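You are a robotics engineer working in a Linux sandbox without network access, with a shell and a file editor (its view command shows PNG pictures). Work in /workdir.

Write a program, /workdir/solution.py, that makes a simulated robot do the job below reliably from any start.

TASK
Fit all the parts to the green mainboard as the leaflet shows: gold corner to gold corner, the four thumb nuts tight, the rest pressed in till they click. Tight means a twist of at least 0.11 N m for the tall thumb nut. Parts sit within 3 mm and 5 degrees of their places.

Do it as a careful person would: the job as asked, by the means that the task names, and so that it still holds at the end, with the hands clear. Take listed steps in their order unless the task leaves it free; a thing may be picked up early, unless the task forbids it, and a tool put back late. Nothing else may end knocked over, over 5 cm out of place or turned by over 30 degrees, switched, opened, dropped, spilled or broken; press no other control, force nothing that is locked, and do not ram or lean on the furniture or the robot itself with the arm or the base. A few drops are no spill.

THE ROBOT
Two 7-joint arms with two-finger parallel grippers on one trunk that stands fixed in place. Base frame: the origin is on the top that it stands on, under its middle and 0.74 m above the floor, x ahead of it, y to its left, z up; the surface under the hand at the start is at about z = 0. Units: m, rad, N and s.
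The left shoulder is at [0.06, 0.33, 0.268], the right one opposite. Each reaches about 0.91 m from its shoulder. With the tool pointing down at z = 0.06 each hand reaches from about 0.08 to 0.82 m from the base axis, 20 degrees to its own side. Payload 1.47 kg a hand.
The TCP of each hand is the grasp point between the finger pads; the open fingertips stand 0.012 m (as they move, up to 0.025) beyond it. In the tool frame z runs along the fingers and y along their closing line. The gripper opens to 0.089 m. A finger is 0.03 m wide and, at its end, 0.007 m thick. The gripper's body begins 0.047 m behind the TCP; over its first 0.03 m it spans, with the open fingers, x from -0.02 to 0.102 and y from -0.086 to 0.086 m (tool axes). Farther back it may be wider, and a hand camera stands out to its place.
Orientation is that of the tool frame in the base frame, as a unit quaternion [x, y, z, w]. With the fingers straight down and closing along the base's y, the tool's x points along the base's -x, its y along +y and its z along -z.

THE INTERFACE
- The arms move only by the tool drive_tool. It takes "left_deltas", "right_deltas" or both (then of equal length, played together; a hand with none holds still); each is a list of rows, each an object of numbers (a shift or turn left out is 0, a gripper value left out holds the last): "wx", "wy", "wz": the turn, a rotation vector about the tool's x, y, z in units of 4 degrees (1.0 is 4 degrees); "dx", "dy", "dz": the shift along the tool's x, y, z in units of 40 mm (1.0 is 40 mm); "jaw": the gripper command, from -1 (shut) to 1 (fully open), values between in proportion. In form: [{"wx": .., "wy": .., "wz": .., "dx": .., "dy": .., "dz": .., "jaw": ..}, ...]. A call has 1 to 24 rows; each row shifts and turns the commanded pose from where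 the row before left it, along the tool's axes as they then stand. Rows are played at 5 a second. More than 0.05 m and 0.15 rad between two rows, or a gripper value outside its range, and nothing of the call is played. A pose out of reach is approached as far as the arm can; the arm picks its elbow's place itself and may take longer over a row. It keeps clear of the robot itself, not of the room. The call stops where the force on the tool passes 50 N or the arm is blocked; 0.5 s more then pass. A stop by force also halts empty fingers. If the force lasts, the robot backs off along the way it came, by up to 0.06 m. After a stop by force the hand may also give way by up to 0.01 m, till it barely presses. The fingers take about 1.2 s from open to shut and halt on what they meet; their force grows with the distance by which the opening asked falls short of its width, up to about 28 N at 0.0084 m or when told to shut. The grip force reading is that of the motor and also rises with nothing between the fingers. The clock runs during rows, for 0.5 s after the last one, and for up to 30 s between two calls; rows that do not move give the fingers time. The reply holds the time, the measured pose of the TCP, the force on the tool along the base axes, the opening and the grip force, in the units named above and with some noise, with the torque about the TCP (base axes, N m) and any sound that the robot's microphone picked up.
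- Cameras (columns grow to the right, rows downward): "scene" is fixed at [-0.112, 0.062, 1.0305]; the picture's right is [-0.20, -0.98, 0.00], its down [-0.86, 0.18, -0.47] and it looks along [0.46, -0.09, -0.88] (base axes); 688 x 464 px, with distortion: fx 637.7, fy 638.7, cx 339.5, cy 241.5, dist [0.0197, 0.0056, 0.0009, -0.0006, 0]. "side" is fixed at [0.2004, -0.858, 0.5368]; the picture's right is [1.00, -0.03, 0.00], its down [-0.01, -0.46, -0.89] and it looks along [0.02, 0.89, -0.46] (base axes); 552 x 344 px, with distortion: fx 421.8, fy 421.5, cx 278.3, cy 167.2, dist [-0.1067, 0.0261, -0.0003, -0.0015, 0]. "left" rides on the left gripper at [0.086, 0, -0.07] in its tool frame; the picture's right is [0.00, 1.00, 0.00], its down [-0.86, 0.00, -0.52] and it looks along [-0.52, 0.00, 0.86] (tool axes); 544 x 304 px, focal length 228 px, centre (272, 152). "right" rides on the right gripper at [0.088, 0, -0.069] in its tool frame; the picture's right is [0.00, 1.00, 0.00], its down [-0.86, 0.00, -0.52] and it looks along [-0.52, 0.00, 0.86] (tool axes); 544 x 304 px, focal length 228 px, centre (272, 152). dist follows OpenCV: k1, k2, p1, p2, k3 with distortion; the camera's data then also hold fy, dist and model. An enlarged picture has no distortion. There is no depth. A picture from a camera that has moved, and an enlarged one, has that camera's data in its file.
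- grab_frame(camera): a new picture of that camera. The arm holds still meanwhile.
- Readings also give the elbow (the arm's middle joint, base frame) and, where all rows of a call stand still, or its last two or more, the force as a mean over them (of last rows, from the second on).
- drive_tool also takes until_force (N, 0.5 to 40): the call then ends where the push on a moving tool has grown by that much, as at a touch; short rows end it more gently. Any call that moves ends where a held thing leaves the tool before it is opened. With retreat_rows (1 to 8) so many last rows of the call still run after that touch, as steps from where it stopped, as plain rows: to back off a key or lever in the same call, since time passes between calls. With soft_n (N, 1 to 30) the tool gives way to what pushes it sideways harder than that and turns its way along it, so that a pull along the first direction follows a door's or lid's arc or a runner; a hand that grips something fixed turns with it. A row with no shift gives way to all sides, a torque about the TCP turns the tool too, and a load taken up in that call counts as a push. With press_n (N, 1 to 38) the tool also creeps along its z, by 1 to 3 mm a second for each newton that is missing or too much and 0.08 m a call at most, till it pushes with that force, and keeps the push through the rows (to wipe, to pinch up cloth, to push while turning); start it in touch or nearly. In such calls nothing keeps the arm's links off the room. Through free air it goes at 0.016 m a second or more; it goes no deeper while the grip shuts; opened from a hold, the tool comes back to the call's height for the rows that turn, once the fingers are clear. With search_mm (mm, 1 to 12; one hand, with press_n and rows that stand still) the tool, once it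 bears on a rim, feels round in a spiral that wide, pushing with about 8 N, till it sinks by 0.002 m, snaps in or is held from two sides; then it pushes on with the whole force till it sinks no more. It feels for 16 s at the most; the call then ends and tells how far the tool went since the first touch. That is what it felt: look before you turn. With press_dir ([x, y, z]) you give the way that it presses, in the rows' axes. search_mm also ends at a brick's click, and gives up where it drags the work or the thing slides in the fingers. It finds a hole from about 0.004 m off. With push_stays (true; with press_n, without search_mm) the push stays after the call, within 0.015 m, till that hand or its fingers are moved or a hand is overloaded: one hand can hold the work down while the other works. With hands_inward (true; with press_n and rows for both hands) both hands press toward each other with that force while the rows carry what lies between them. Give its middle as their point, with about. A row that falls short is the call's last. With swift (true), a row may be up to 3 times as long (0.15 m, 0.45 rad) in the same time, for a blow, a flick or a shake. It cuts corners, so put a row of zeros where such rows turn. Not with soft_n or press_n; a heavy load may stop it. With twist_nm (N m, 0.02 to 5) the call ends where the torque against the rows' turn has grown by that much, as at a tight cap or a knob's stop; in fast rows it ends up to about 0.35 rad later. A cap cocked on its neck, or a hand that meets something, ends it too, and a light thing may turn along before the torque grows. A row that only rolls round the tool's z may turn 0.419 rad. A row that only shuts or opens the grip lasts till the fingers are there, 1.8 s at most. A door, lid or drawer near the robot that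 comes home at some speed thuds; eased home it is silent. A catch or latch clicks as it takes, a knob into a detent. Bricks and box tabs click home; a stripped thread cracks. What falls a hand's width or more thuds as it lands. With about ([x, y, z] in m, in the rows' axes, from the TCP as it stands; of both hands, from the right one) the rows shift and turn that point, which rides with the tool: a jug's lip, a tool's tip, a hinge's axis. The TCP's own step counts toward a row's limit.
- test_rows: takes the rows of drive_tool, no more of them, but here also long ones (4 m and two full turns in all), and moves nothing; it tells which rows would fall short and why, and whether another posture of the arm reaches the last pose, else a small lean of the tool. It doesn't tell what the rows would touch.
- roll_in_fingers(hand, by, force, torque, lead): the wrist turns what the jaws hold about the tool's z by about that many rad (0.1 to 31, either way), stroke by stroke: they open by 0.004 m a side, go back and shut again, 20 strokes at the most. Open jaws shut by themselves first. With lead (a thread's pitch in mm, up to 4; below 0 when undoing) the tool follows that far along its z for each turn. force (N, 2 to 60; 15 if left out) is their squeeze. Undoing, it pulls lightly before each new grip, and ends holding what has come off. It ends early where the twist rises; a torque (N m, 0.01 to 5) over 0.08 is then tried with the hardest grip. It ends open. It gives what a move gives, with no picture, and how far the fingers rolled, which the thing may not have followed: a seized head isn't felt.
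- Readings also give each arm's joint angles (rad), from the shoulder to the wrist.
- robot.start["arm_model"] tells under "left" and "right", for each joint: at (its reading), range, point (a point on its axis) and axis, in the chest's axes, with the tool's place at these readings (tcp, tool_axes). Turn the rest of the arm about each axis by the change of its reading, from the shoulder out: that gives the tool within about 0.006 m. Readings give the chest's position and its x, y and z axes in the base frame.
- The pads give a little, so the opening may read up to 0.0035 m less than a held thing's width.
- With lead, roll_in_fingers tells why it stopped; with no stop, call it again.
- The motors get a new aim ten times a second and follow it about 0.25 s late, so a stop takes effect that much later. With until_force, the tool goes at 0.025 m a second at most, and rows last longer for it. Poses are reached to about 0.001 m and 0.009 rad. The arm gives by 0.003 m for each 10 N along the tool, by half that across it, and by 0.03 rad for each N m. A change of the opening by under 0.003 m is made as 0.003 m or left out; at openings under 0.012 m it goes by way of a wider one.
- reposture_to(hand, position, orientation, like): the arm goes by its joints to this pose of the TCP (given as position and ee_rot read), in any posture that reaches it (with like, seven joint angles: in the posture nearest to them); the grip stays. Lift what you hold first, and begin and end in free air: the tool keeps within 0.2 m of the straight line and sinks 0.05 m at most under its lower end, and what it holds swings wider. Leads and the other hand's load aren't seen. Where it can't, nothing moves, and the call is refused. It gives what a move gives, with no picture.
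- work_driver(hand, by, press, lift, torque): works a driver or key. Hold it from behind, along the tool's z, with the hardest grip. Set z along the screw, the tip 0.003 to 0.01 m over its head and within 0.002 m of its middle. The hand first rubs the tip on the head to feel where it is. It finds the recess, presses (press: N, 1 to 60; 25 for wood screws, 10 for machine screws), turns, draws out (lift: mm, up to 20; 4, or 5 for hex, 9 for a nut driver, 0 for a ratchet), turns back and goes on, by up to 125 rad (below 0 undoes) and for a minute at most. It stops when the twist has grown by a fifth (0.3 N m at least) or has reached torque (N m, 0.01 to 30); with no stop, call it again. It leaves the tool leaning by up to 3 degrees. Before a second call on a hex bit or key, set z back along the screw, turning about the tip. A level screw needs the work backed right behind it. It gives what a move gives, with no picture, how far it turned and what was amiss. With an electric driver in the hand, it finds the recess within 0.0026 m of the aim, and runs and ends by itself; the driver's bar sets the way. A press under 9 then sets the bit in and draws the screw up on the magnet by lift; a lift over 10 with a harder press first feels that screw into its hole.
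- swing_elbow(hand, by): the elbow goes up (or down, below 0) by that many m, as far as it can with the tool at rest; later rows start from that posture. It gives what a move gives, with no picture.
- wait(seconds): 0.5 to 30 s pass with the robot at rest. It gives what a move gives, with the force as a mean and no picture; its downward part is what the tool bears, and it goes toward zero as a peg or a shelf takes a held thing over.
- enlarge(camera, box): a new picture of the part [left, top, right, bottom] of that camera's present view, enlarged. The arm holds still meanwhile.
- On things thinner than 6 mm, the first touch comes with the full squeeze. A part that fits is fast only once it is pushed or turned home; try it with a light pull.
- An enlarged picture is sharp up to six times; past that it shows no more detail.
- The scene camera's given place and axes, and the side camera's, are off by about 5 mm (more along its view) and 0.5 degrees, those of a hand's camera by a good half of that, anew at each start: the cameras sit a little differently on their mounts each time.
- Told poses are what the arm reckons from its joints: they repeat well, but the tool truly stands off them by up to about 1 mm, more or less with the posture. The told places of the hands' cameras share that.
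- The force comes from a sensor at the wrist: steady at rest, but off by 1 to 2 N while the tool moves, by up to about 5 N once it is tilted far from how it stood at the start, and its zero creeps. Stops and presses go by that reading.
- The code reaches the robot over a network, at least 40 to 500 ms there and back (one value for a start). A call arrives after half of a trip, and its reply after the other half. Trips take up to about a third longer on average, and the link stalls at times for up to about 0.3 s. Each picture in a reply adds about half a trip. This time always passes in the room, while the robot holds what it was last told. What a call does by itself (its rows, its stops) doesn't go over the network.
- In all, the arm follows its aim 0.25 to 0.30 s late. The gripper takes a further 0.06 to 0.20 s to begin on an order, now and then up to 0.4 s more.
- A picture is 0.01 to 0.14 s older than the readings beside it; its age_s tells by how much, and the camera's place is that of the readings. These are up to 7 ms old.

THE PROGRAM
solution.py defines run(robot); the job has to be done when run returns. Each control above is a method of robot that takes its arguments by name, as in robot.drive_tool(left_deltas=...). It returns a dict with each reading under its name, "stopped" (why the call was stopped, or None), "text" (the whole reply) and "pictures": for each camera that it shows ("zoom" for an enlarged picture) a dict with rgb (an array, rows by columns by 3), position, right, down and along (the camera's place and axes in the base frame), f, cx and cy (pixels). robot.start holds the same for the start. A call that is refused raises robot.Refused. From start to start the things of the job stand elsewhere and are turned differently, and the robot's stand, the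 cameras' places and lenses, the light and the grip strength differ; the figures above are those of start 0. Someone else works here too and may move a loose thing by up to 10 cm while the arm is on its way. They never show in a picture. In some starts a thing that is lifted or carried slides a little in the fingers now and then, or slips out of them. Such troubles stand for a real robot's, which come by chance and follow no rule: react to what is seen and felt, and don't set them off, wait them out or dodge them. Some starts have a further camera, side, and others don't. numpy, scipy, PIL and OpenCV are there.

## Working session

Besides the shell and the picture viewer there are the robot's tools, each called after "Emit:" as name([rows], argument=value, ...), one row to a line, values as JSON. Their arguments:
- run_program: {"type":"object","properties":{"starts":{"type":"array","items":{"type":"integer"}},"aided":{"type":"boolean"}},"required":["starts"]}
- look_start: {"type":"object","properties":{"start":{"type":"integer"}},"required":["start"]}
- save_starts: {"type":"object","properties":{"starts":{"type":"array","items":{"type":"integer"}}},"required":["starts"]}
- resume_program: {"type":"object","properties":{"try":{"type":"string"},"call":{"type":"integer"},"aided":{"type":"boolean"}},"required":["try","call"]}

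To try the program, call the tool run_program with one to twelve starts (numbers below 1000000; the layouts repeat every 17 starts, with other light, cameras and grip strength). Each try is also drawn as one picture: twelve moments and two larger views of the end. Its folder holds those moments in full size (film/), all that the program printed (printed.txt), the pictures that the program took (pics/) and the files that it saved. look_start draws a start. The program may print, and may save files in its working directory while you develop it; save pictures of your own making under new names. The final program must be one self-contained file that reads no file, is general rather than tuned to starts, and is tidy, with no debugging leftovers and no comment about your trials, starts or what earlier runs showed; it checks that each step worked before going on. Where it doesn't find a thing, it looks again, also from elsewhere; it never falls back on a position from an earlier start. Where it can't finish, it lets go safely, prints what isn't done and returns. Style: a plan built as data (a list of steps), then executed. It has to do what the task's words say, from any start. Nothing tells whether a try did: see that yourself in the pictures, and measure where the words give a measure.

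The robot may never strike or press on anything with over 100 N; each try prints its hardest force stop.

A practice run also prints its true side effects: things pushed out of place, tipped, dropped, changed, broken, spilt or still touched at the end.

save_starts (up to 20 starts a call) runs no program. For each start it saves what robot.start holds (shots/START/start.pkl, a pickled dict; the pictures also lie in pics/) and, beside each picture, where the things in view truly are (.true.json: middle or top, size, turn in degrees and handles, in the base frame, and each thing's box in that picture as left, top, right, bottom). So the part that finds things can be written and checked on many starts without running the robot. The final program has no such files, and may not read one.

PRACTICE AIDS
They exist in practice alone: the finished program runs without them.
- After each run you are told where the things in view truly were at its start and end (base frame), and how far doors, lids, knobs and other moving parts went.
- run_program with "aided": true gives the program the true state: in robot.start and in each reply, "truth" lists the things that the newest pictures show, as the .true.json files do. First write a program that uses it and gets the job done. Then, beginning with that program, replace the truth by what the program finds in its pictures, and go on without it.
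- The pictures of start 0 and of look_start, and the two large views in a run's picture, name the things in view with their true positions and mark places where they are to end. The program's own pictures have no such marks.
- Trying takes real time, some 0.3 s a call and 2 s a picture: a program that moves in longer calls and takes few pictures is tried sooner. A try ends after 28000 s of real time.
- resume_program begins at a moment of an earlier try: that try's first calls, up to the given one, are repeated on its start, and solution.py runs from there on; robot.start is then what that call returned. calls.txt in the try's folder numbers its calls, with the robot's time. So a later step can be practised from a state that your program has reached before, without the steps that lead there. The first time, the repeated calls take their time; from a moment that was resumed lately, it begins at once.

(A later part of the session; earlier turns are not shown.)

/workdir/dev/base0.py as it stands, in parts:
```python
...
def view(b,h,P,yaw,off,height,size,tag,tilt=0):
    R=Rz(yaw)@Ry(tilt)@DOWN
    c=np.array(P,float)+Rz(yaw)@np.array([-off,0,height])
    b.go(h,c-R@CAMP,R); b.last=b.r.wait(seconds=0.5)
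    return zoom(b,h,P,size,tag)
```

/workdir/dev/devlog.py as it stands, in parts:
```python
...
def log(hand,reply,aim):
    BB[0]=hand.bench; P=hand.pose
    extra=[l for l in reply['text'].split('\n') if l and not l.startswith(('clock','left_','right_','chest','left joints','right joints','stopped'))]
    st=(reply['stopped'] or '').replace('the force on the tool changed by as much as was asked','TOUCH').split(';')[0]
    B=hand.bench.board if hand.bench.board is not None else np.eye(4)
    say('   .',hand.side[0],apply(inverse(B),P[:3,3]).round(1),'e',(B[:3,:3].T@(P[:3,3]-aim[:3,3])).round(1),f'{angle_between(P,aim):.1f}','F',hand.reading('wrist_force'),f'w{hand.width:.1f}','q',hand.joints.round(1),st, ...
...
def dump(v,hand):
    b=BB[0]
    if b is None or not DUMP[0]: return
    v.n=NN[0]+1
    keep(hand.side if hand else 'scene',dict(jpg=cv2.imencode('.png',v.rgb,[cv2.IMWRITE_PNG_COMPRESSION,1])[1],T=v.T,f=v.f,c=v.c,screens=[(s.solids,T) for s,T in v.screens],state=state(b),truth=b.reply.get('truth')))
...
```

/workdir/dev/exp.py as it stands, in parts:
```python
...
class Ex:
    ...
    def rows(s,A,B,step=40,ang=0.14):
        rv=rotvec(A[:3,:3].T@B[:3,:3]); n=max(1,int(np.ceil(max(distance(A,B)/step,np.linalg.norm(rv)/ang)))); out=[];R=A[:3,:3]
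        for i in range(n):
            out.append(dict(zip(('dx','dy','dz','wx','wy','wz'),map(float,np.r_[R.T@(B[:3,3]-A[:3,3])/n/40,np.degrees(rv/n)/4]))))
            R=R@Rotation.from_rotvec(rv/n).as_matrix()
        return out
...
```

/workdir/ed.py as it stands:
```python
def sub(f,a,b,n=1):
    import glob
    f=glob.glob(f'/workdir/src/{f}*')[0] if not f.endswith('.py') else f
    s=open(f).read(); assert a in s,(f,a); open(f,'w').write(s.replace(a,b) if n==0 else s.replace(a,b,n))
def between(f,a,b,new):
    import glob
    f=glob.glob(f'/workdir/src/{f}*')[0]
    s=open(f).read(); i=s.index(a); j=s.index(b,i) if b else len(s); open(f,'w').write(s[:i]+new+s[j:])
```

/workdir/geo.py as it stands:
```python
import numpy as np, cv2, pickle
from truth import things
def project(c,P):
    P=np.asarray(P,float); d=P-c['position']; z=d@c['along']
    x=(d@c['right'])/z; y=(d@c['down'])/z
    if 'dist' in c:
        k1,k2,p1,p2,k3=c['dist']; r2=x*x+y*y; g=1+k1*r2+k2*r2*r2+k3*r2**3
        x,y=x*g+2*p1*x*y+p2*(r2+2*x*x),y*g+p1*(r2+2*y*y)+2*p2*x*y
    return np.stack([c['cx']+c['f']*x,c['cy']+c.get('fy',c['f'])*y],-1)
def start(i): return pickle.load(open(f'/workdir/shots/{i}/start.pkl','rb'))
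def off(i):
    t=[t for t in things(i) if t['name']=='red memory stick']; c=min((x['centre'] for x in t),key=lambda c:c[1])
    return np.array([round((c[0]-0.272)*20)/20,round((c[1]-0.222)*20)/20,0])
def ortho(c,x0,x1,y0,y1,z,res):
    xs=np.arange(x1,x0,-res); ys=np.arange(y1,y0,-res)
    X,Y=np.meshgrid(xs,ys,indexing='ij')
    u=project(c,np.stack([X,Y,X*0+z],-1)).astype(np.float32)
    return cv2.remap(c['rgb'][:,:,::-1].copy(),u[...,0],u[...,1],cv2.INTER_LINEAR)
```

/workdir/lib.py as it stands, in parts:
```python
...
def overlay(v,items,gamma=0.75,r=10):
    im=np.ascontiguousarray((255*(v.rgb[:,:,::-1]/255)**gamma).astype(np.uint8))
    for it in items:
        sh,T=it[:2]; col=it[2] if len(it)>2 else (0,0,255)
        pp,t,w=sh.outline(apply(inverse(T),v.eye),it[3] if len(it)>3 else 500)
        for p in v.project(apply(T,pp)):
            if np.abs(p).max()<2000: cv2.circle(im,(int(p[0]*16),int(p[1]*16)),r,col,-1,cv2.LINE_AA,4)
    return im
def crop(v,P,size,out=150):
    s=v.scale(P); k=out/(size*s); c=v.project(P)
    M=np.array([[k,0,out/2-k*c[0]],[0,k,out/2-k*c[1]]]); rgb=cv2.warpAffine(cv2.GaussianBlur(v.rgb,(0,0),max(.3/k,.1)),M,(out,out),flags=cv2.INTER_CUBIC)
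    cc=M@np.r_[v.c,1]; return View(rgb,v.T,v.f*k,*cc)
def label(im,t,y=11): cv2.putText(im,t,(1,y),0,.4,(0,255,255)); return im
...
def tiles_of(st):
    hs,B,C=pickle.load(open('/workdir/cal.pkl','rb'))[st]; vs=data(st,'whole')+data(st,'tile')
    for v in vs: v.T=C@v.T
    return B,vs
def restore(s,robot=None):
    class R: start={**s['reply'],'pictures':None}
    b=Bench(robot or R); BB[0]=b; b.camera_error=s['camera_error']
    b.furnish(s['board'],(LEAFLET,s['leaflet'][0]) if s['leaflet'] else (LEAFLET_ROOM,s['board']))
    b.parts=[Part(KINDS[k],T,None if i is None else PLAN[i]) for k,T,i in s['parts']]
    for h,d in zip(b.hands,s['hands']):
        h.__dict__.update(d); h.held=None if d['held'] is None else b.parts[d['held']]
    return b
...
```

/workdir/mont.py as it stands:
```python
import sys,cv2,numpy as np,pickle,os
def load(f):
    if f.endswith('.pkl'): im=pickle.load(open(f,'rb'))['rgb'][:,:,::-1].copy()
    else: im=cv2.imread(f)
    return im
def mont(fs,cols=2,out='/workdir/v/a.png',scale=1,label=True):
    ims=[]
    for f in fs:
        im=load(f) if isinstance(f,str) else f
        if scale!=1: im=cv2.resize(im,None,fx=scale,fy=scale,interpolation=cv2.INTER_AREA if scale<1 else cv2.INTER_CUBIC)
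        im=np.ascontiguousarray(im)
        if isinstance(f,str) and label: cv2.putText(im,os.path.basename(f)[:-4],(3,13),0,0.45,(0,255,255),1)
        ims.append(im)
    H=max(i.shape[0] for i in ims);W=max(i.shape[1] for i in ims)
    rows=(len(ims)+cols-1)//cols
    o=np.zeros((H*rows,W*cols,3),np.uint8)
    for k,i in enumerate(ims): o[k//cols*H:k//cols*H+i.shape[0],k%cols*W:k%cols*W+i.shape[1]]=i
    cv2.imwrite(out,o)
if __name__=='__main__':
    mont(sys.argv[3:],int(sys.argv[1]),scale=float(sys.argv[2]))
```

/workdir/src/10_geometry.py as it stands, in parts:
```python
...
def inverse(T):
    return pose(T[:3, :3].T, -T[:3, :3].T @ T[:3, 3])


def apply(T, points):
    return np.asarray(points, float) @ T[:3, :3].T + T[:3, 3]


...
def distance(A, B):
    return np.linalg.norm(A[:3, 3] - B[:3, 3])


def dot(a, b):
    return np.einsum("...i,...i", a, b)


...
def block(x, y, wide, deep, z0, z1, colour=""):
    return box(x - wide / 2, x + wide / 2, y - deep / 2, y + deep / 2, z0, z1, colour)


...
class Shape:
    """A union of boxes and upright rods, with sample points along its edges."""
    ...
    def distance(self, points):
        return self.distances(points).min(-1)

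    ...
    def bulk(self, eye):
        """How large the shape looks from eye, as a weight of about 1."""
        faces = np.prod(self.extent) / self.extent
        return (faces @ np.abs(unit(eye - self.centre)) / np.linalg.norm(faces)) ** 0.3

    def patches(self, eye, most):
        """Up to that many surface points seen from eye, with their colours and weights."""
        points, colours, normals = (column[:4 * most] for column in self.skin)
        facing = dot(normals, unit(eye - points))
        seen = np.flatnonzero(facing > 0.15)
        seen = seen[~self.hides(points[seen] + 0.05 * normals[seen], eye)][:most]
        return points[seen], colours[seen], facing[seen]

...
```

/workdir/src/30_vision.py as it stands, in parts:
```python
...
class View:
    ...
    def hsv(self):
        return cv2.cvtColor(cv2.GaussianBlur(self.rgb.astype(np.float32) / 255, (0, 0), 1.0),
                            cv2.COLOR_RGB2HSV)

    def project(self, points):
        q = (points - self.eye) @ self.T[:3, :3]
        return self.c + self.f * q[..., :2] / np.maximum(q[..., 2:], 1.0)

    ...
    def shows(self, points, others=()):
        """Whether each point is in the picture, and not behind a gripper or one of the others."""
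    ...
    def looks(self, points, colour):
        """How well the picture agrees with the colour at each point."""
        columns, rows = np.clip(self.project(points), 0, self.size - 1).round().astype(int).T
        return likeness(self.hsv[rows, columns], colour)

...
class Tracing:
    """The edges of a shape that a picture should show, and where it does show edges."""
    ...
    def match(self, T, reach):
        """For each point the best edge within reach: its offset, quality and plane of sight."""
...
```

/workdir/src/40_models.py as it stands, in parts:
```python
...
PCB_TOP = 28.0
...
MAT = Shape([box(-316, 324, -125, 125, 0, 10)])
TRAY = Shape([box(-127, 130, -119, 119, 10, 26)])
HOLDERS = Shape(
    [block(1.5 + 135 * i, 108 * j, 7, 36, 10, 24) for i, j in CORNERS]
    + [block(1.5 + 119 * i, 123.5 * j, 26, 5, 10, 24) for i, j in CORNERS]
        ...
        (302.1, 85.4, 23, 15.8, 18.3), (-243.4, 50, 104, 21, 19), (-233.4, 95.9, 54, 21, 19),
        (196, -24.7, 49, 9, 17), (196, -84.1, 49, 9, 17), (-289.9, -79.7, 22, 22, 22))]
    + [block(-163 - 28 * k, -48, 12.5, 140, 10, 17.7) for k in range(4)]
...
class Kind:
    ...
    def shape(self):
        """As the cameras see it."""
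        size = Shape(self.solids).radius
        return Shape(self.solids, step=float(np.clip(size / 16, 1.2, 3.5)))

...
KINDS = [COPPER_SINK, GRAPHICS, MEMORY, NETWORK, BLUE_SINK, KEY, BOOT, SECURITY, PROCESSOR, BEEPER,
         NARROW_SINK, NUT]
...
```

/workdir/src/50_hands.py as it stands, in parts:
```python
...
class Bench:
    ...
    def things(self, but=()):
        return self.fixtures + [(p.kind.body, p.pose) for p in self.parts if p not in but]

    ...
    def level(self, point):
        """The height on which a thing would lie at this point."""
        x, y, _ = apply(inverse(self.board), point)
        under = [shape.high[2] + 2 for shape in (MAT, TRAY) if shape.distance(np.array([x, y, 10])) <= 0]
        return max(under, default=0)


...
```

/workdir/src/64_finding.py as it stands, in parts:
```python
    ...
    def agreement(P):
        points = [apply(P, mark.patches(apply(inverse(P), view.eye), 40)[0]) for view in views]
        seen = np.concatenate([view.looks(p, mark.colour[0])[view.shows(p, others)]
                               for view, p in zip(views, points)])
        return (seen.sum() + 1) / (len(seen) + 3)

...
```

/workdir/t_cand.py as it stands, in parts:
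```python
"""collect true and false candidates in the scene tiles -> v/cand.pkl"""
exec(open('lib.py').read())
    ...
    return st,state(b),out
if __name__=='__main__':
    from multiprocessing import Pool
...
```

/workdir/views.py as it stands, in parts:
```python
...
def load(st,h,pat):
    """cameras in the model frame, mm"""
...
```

```bash
cd /workdir && cat > t_merit.py <<'EOF'
exec(open('lib.py').read())
def feats(shape,T,view,others):
    tr=Tracing(view,shape,T,others,300); e=tr.agreement(T)/(tr.weight.sum()+1); seen=tr.weight.sum()/tr.whole
    points,names,weight=shape.patches(apply(inverse(T),view.eye),150); P=apply(T,points); weight=weight*view.shows(P,others)
    cols={n:(weight[names==n]@view.looks(P[names==n],n),weight[names==n].sum()) for n in set(names)}
    uv=np.clip(view.project(P),0,view.size-1); c,r=uv.round().astype(int).T
    gx,gy=view.slopes; g=np.sqrt(dot(gx[r,c],gx[r,c])+dot(gy[r,c],gy[r,c]))
    # oriented agreement
    off,q,_=tr.match(T,.5); near=np.exp(-.5*(off/max(.5*tr.scale,1.1))**2)*q
    return dict(e=e,seen=seen,cols=cols,bulk=shape.bulk(apply(inverse(T),view.eye)),hsv=view.hsv[r,c],names=names,w=weight,g=g,local=points,near=near,ew=tr.weight,el=tr.local)
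if __name__=='__main__':
    out=[]
    for st,s,c in pickle.load(open('v/cand.pkl','rb')):
        B,vs=tiles_of(st); b=restore(s)
        for _,k,true,i,T,j in c:
            out.append(dict(st=st,k=k,true=true,i=i,T=T,**feats(KINDS[k].shape,T,vs[i],b.things([b.parts[j]] if true else []))))
    pickle.dump(out,open('v/feat.pkl','wb'))
EOF
time python t_merit.py; cat > /tmp/m.py <<'EOF'
exec(open('lib.py').read())
F=pickle.load(open('v/feat.pkl','rb'))
def base(f,col): return f['e']*np.sqrt(col)*min(1,f['seen']/.6)*f['bulk']
def arith(f): c=np.array(list(f['cols'].values())).reshape(-1,2); return c[:,0].sum()/(c[:,1].sum()+.5)
def geo_(f,p=.5,eps=.04):
    c=np.array(list(f['cols'].values())).reshape(-1,2); w=c[:,1]**p
    if w.sum()==0: return 0
    return np.exp(w@np.log(eps+(1-eps)*c[:,0]/(c[:,1]+1e-9))/w.sum())*c[:,1].sum()/(c[:,1].sum()+.5)
def report(name,fn):
    print(name)
    for k,kind in enumerate(KINDS):
        t=np.sort([fn(f) for f in F if f['k']==k and f['true']]); fa=np.sort([max([fn(f) for f in F if f['k']==k and not f['true'] and f['st']==st],default=0) for st in range(17,34)])[::-1]
        print(f'  {kind.name[:8]:8} true',(100*t[:4]).round().astype(int),'med',int(100*np.median(t)),' false',(100*fa[:4]).round().astype(int))
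if __name__=='__main__':
    report('now',lambda f:base(f,arith(f)))
    report('geo',lambda f:base(f,geo_(f)))
EOF
python /tmp/m.py
```

```text
now
  copper h true [47 61 64 72] med 84  false [20 17 15 13]
  graphics true [48 49 52 54] med 55  false [34 31 14 12]
  memory s true [39 42 43 44] med 52  false [51 26 26 20]
  network  true [41 53 54 54] med 59  false [29 28 28 26]
  blue hea true [47 49 51 54] med 70  false [29 21 20 16]
  licence  true [51 56 56 57] med 60  false [37 29 25 25]
  boot mod true [58 60 61 63] med 67  false [36 34 22  0]
  security true [45 50 59 59] med 64  false [34 14  0  0]
real	0m12.995s
user	0m12.435s
sys	0m0.249s
numpy/_core/fromnumeric.py:3860: RuntimeWarning: Mean of empty slice.
  return _methods._mean(a, axis=axis, dtype=dtype,
numpy/_core/_methods.py:144: RuntimeWarning: invalid value encountered in scalar divide
  ret = ret.dtype.type(ret / rcount)
Traceback (most recent call last):
  File "/tmp/m.py", line 15, in <module>
    report('now',lambda f:base(f,arith(f)))
    ~~~~~~^^^^^^^^^^^^^^^^^^^^^^^^^^^^^^^^^
  File "/tmp/m.py", line 13, in report
    print(f'  {kind.name[:8]:8} true',(100*t[:4]).round().astype(int),'med',int(100*np.median(t)),' false',(100*fa[:4]).round().astype(int))
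                                                                            ~~~^^^^^^^^^^^^^^^^^^
ValueError: cannot convert float NaN to integer
```

```bash
cd /workdir && cat > /tmp/e.py <<'EOF'
from ed import *
sub('40','''HOLDERS = Shape(
    [block(1.5''','''PEDESTAL = Shape([block(-289.9, -79.7, 22, 22, 10, 22)])
HOLDERS = Shape(
    PEDESTAL.solids + [block(1.5''')
sub('40',', (-289.9, -79.7, 22, 22, 22))]',')]')
sub('50','''        under = [shape.high[2] + 2 for shape in (MAT, TRAY) if shape.distance(np.array([x, y, 10])) <= 0]
        return max(under, default=0)''','''        return max((z for shape, z in ((MAT, 12), (TRAY, PCB_TOP), (PEDESTAL, 22))
                    if shape.distance(np.array([x, y, 10])) <= 0), default=0)''')
EOF
PYTHONPATH=. python /tmp/e.py; python t_cand.py; python t_merit.py; python /tmp/m.py
```

```text
now
  copper h true [47 61 64 72] med 84  false [20 17 15 13]
  graphics true [48 49 52 54] med 55  false [34 31 14 12]
  memory s true [39 42 43 44] med 52  false [51 26 26 20]
  network  true [41 53 54 54] med 59  false [25 18  0  0]
  blue hea true [47 49 51 54] med 70  false [29 21 20 16]
  licence  true [51 56 56 57] med 60  false [37 29  0  0]
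  boot mod true [58 60 61 63] med 67  false [36 34 22  0]
  security true [45 50 59 59] med 64  false [34 14  0  0]
  processo true [52 57 57 58] med 63  false [54 52 48 47]
  beeper   true [53 58 62 62] med 67  false [55 53 50 47]
  narrow h true [65 66 66 66] med 71  false [62 59 59 58]
  thumb nu true [40 40 41 41] med 49  false [49 49 47 46]
geo
  copper h true [47 62 64 72] med 84  false [21 17 17 15]
  graphics true [48 48 52 53] med 55  false [31 23 14 11]
  memory s true [40 42 42 43] med 53  false [51 24 22 15]
  network  true [40 53 54 54] med 59  false [25 17  0  0]
  blue hea true [47 49 51 54] med 70  false [29 21 20 16]
  licence  true [52 56 56 57] med 60  false [25 19  0  0]
  boot mod true [58 60 61 63] med 67  false [36 33 22  0]
  security true [46 50 59 59] med 63  false [29 14  0  0]
  processo true [39 45 45 52] med 61  false [44 38 36 32]
  beeper   true [50 57 62 62] med 67  false [46 45 45 44]
  narrow h true [65 66 66 66] med 71  false [62 59 59 58]
  thumb nu true [40 40 41 41] med 49  false [49 49 47 46]
```

```bash
cd /workdir && cat > /tmp/v.py <<'EOF'
exec(open('/tmp/m.py').read().split("if __name__")[0])
fn=eval(sys.argv[1]); rows=[]; TV={}
for k in map(int,sys.argv[2].split(',')):
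    fa=sorted([max([f for f in F if f['k']==k and not f['true'] and f['st']==st],key=fn,default=None) for st in range(17,34)],key=lambda f:-fn(f) if f else 0)[:10]
    t=sorted([f for f in F if f['k']==k and f['true']],key=fn)[:4]; ims=[]
    for f in fa+t:
        if f is None: ims.append(np.zeros((120,120,3),np.uint8)); continue
        if f['st'] not in TV: TV[f['st']]=tiles_of(f['st'])[1]
        sh=KINDS[k].shape; v=crop(TV[f['st']][f['i']],apply(f['T'],sh.centre),3.4*sh.radius,120)
        ims.append(label(overlay(v,[(sh,f['T'],(0,255,0) if f['true'] else (0,0,255),60)],r=6),f"{fn(f):.2f} {f['st']%17}"))
    rows.append(np.hstack(ims))
cv2.imwrite('v/a.png',np.vstack(rows))
EOF
python /tmp/v.py 'lambda f:base(f,geo_(f))' 2,8,9,10,11
```

```text
(no output)
```

View /workdir/v/a.png

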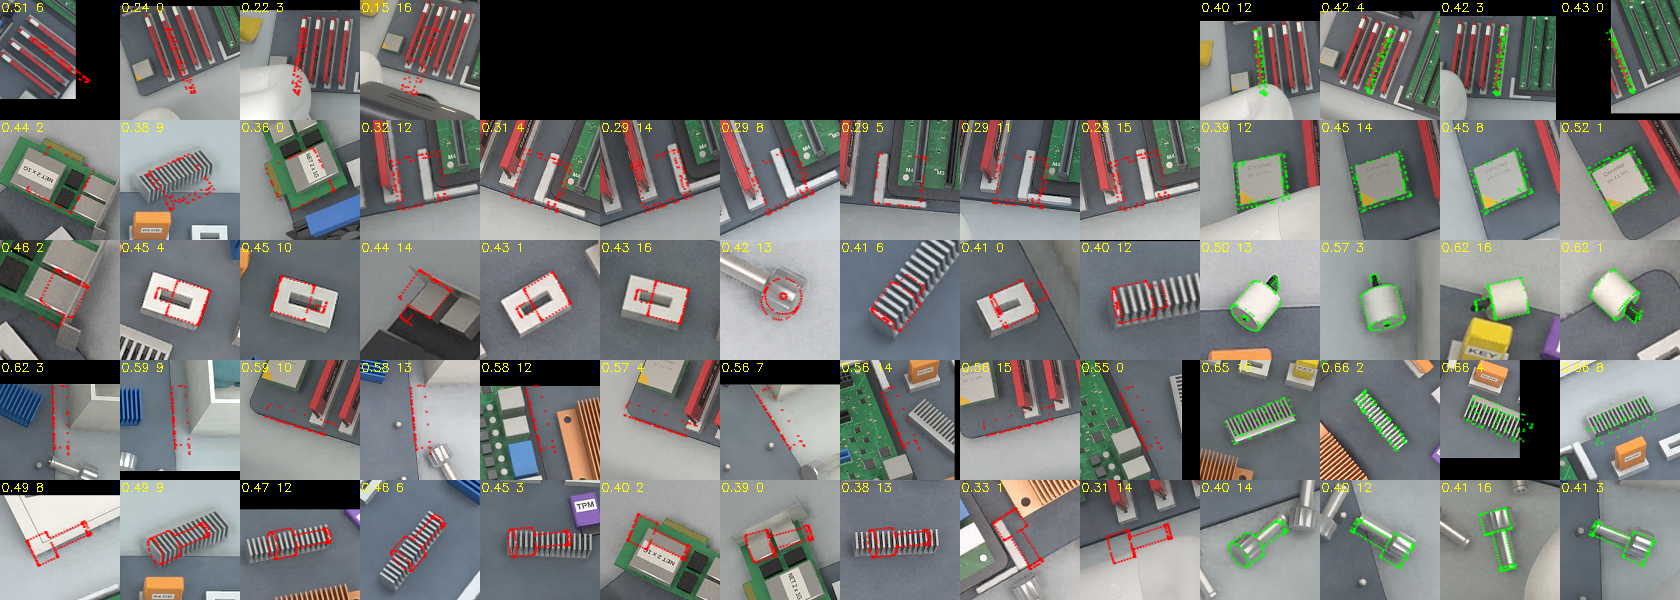

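```bash
cd /workdir; wc -l src/*; ls
```

```text
    13 src/00_head.py
   329 src/10_geometry.py
   126 src/20_arm.py
   283 src/30_vision.py
   225 src/40_models.py
   332 src/50_hands.py
    70 src/60_looking.py
   103 src/62_survey.py
   223 src/64_finding.py
   304 src/70_grasps.py
   182 src/80_handling.py
   189 src/85_fitting.py
    57 src/90_run.py
  2436 total
ba.py
build.py
cal.pkl
cal14.pkl
d_beep.py
d_board.py
d_cu.py
d_fix.py
d_key.py
d_parts.py
dev
dims.py
ed.py
fake.py
geo.py
go.sh
lg.sh
lib.py
log.txt
mont.py
mounts.pkl
pics
runs
shots
show.py
solution.py
src
src_ctx3
start0
t_all.py
t_balls.py
t_board.py
t_cal.py
t_cand.py
t_col.py
t_dry.py
t_dry2.py
t_env.py
t_ep.py
t_fk.py
t_g.py
t_grip.py
t_lab.py
t_leaf.py
t_m.py
t_merit.py
t_ov.py
t_pin.py
t_plan.py
t_scan.py
t_scanv.py
t_tr.py
t_v.py
truth.py
v
views.py
```

```bash
cd /workdir; cat src/85_fitting.py src/90_run.py
```

```text
# ---------------------------------------------------------------------------
# Putting parts into their sockets, and fastening them
# ---------------------------------------------------------------------------

TIGHT = 0.18
THREAD_PITCH = 0.8


def socket_depth(step):
    return step.kind.mouth - step.seat[2]


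def misfit(bench, part, step):
    """How far the part is from its place: sideways, upward, and in degrees."""
    seat = min(seats(bench, step), key=lambda T: angle_between(T, part.pose))
    offset = part.pose[:3, 3] - seat[:3, 3]
    angle = angle_between(seat, part.pose) if step.kind.symmetry else lean(-part.pose)
    return length(offset[:2]), offset[2], angle


def in_socket(bench, part, step):
    aside, high, angle = misfit(bench, part, step)
    return aside < 3 and -3 < high < max(socket_depth(step) - 1.5, 3.0) and angle < 12


def board_views(bench, part):
    """Both hands' pictures of the part, squared up with the board round it."""
    views, pivot = both_views(bench, part), shift(*part.pose[:2, 3], PCB_TOP)
    for view in views:
        T = fit(BOARD, bench.board, [view], (0.8, 0.8, 0.6, 0.15, 0.15, 0.15), (1.5, 1.0, 0.6, 0.4),
                [(p.kind.body, p.pose) for p in bench.parts], pivot, 2000)
        say('ANCHOR', apply(bench.board @ inverse(T), pivot[:3, 3]) - pivot[:3, 3], f'{angle_between(T, bench.board):.2f}')  # DEV
        view.T = bench.board @ inverse(T) @ view.T
    return views


def watch(hand, part, seat, joints):
    """Have the other hand's camera watch the part from the side as it goes down to the seat."""
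    body = part.kind.body
    points = shuffled(body.wire[body.wire[:, 2] < body.low[2] + 16])[:20]
    target = np.vstack([apply(part.pose, points), apply(shift(z=8) @ seat, points)])
    find_view(hand.other, target, frame_size(part.kind), [hand.pose @ LENS], 55, [part], 260.0,
              hand.balls_at(hand.joints, joints))


def push(hand, forces):
    """Push down ever harder till there is a click; tell whether there was one.

    A loaded arm gives way outward from its base, so the push leans toward the base.
    """
    clicks = hand.bench.clicks
    way = 0.35 * unit((SHOULDER[hand.side] - hand.pose[:3, 3]) * [1, 1, 0]) - Z
    for force in forces:
        if hand.bench.clicks == clicks:
            hand.slide(shift(*way * (0.7 * force + 5)) @ hand.aim, step=0.8, until_force=force)
            if distance(hand.aim, hand.pose) > 2:
                hand.slide(hand.pose, step=4.0)
    return hand.bench.clicks > clicks


def insert(grasp, step):
    """Bring the held part into its socket, push it home if it is to click, and let go."""
    hand, site, depth = grasp.hand, grasp.sites[0], socket_depth(step)
    bench, part, seat = hand.bench, hand.held, site.T

    def over(height, aside=(0, 0)):
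        return shift(*aside, height) @ seat @ inverse(hand.hold)

    hand.enter(over(depth + 15), grasp.joints[0], Z)
    watch(hand, part, seat, grasp.joints[0])
    inspect(hand, both_views(bench, part), True)
    cost, opening = site.exact(inverse(hand.hold), hand.span)
    say('SEAT', cost, opening)  # DEV
    if angle_between(over(0), hand.pose) > 15:
        raise Setback(f"the {part.kind.name} has turned in the fingers")
    hand.advance(shift(z=(part.pose[2, 3] - seat[2, 3])) @ over(0))
    clicks = bench.clicks
    for attempt in range(6):
        hand.advance(over(depth + 4))
        inspect(hand, board_views(bench, part), attempt > 0)
        aside = bench.rng.normal(0, 0.25 * attempt, 2)
        hand.advance(over(depth + 2, aside), step=1.0)
        hand.advance(over(-6, aside), step=0.8, until_force=6.0)
        say('DOWN', np.array(misfit(bench, part, step)), bf(part.pose), depth)  # DEV
        if misfit(bench, part, step)[1] < max(depth - 2.2, 2.8):
            break
    else:
        hand.withdraw(20, Z)
        raise Setback(f"the {part.kind.name} does not go in")
    if step.fastening == "click":
        part.fast = bench.clicks > clicks or push(hand, (15, 22))
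    part.step = step
    hand.let_go(opening or opening_for(hand.span, 2.5))


def deliver(bench, step):
    """Take the part that a hand holds to its socket, by way of the other hand if need be."""
    for _ in range(2):
        hand = next(h for h in bench.hands if h.held)
        grasp = plan_seating(hand, step)
        if grasp:
            return insert(grasp, step)
        grasp = plan_taking(hand, step)
        if grasp is None:
            break
        say('TAKE', f'c{grasp.cost:.1f} tilt {lean(grasp.G):.0f}', grasp.span, apply(grasp.G, [0, 0, tip(grasp.span)]))  # DEV
        hand_over(hand, step, grasp)
    put_down(next(h for h in bench.hands if h.held))
    raise Setback(f"the {step.kind.name} has been put down, to be taken anew")


def come_over(bench, part, span, depth):
    """Bring a hand over the seated part, upright; the hand, and its pose with the tips so deep."""
    body, seat = part.kind.body, seats(bench, part.step)[0]
    top = max(s[5] for s in body.solids if s[0] < 0 < s[1] and s[2] < 0 < s[3])
    seat = min(seats(bench, part.step), key=lambda T: angle_between(T, part.pose)) if part.kind.symmetry else seat
    site = Site(bench, [part], shift(z=misfit(bench, part, part.step)[1]) @ seat, (5.0,), {})
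    long_way = np.eye(3)[body.extent[:2].argmax()]
    options = []
    for yaw, hand in itertools.product(range(0, 360, 30), bench.hands):
        R = rotation(Z, yaw) @ rotation(X, 180)
        a = Approach(R, span, span, np.array([[0, 0, top - depth + tip(span)]]), np.zeros(1), np.zeros(1))
        options.append(grasping(hand, a, a.costs + (span == 0) * (1 - abs(R[:, 1] @ long_way)), [site]))
    grasp = choose(options)
    if grasp is None:
        raise Setback(f"no hand can get at the seated {part.kind.name}")
    hand, T = grasp.hand, site.T @ grasp.G
    hand.set_opening(span and grasp.openings[0])
    hand.enter(shift(z=depth + 15) @ T, grasp.joints[0], Z)
    return hand, T


def press_home(bench, part):
    """Press on the part with the shut fingers till it clicks."""
    hand, T = come_over(bench, part, 0.0, 0.0)
    clicks = bench.clicks
    hand.advance(shift(z=4) @ T)
    hand.advance(shift(z=-8) @ T, step=0.8, until_force=5.0)
    clicked = bench.clicks > clicks or push(hand, (15, 24, 34))
    say('PRESSED', clicked, (inverse(T) @ hand.pose)[:3, 3])  # DEV
    hand.withdraw(STANDOFF, Z)
    return hand, clicked


def screw_down(bench, part):
    """Turn the nut till it is tight."""
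    hand, T = come_over(bench, part, 20.0, 11.0)
    stops = []
    for _ in range(6 * hand.advance(T)):
        reply = bench.call("roll_in_fingers", hand=hand.side, by=25.0, torque=TIGHT, lead=THREAD_PITCH)
        hand.settle(reply, hand.pose)
        stops.append("torque asked" in (reply["stopped"] or ""))
        if stops[-2:] == [True, True] or reply["stopped"] and not stops[-1]:
            break
    hand.withdraw(STANDOFF, Z)
    return hand, stops[-2:] == [True, True]


def check(bench, part):
    """See that the part is still in its socket; tell how far it stands above its place."""
    shape, others, views = part.kind.shape, bench.things([part]), board_views(bench, part)
    seat = min(seats(bench, part.step), key=lambda T: angle_between(T, part.pose))
    fits = [fit(shape, T, views, (1, 1, 1.5, 2, 2, 2), (1.5, 1.0, 0.6, 0.4), others) for T in (seat, part.pose)]
    part.pose = max(fits, key=lambda T: clarity(part, T, views, others))
    if clarity(part, part.pose, views, others) < SURE:
        part.pose = polish(shape, part.pose, views, others, bench.rng)[1]
    aside, high, angle = misfit(bench, part, part.step)
    say('CHECK', part.kind.name, f'{clarity(part, part.pose, views, others):.2f}', bf(part.pose), np.array([aside, high, angle]), part.fast, NN[0])  # DEV
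    if clarity(part, part.pose, views, others) < PLAUSIBLE or not in_socket(bench, part, part.step):
        part.step, part.fast = None, False
        raise Setback(f"the {part.kind.name} does not sit in its place")
    return high if aside < 2.2 and angle < 4 else np.inf


def fasten(bench, part):
    """Make sure that the part is in its place, and fast.

    A part that does not click under the full push, and is right down, has clicked before.
    """
    fastening = part.step.fastening
    for attempt in range(4):
        high = check(bench, part)
        if high < 1.4 and (part.fast or fastening == "lay") or high < 0.8 and attempt and fastening != "screw":
            part.fast = True
            return
        if attempt < 3:
            hand, part.fast = (screw_down if fastening == "screw" else press_home)(bench, part)
            watch(hand, part, part.pose, hand.joints)
    raise Setback(f"the {part.kind.name} does not go home")
# ---------------------------------------------------------------------------
# Carrying the plan out
# ---------------------------------------------------------------------------

ATTEMPTS = 9


def get_clear(bench, wholly):
    """After a setback, take the hands back into free air, or wholly out of the way."""
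    for hand in bench.hands:
        with suppress(Setback):
            if hand.clearance(hand.joints[None])[0] < 0:
                hand.withdraw(20, Z if hand.held and not hand.other.held else None)
    for hand in bench.hands * wholly:
        with suppress(Setback):
            if not hand.held:
                hand.stand_by()


def fit_part(bench, step, attempt):
    """Take the step up from wherever it stands, and bring it to its end."""
    holder = next((hand for hand in bench.hands if hand.held), None)
    if holder and attempt % 3 == 2:
        put_down(holder)
    if not any(hand.held for hand in bench.hands) and not any(p.step is step for p in bench.parts):
        fetch(bench, step, 0.5 * attempt)
    if any(hand.held for hand in bench.hands):
        deliver(bench, step)
    fasten(bench, next(p for p in bench.parts if p.step is step))


def persevere(bench, action):
    """Do the action, again after each setback; tell whether it was done."""
    for attempt in range(ATTEMPTS):
        try:
            action(attempt)
            return True
        except Setback as setback:
            print(f"setback: {setback}")
            say('SETBACK', setback, NN[0])  # DEV
            get_clear(bench, attempt > 0)
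    return False


def run(robot):
    bench = Bench(robot)
    BB[0] = bench  # DEV
    remaining = list(PLAN)
    if persevere(bench, lambda attempt: get_bearings(bench)):
        persevere(bench, lambda attempt: search(bench, lambda: len(bench.parts) == len(PLAN)))
        while remaining and persevere(bench, lambda attempt: fit_part(bench, remaining[0], attempt)):
            remaining.pop(0)
    for hand in bench.hands:
        persevere(bench, lambda attempt: hand.held and put_down(hand))
    for hand in bench.hands:
        persevere(bench, lambda attempt: hand.stand_by())
    print("not done: " + ", ".join(step.kind.name for step in remaining) if remaining else "all parts are fitted")
```

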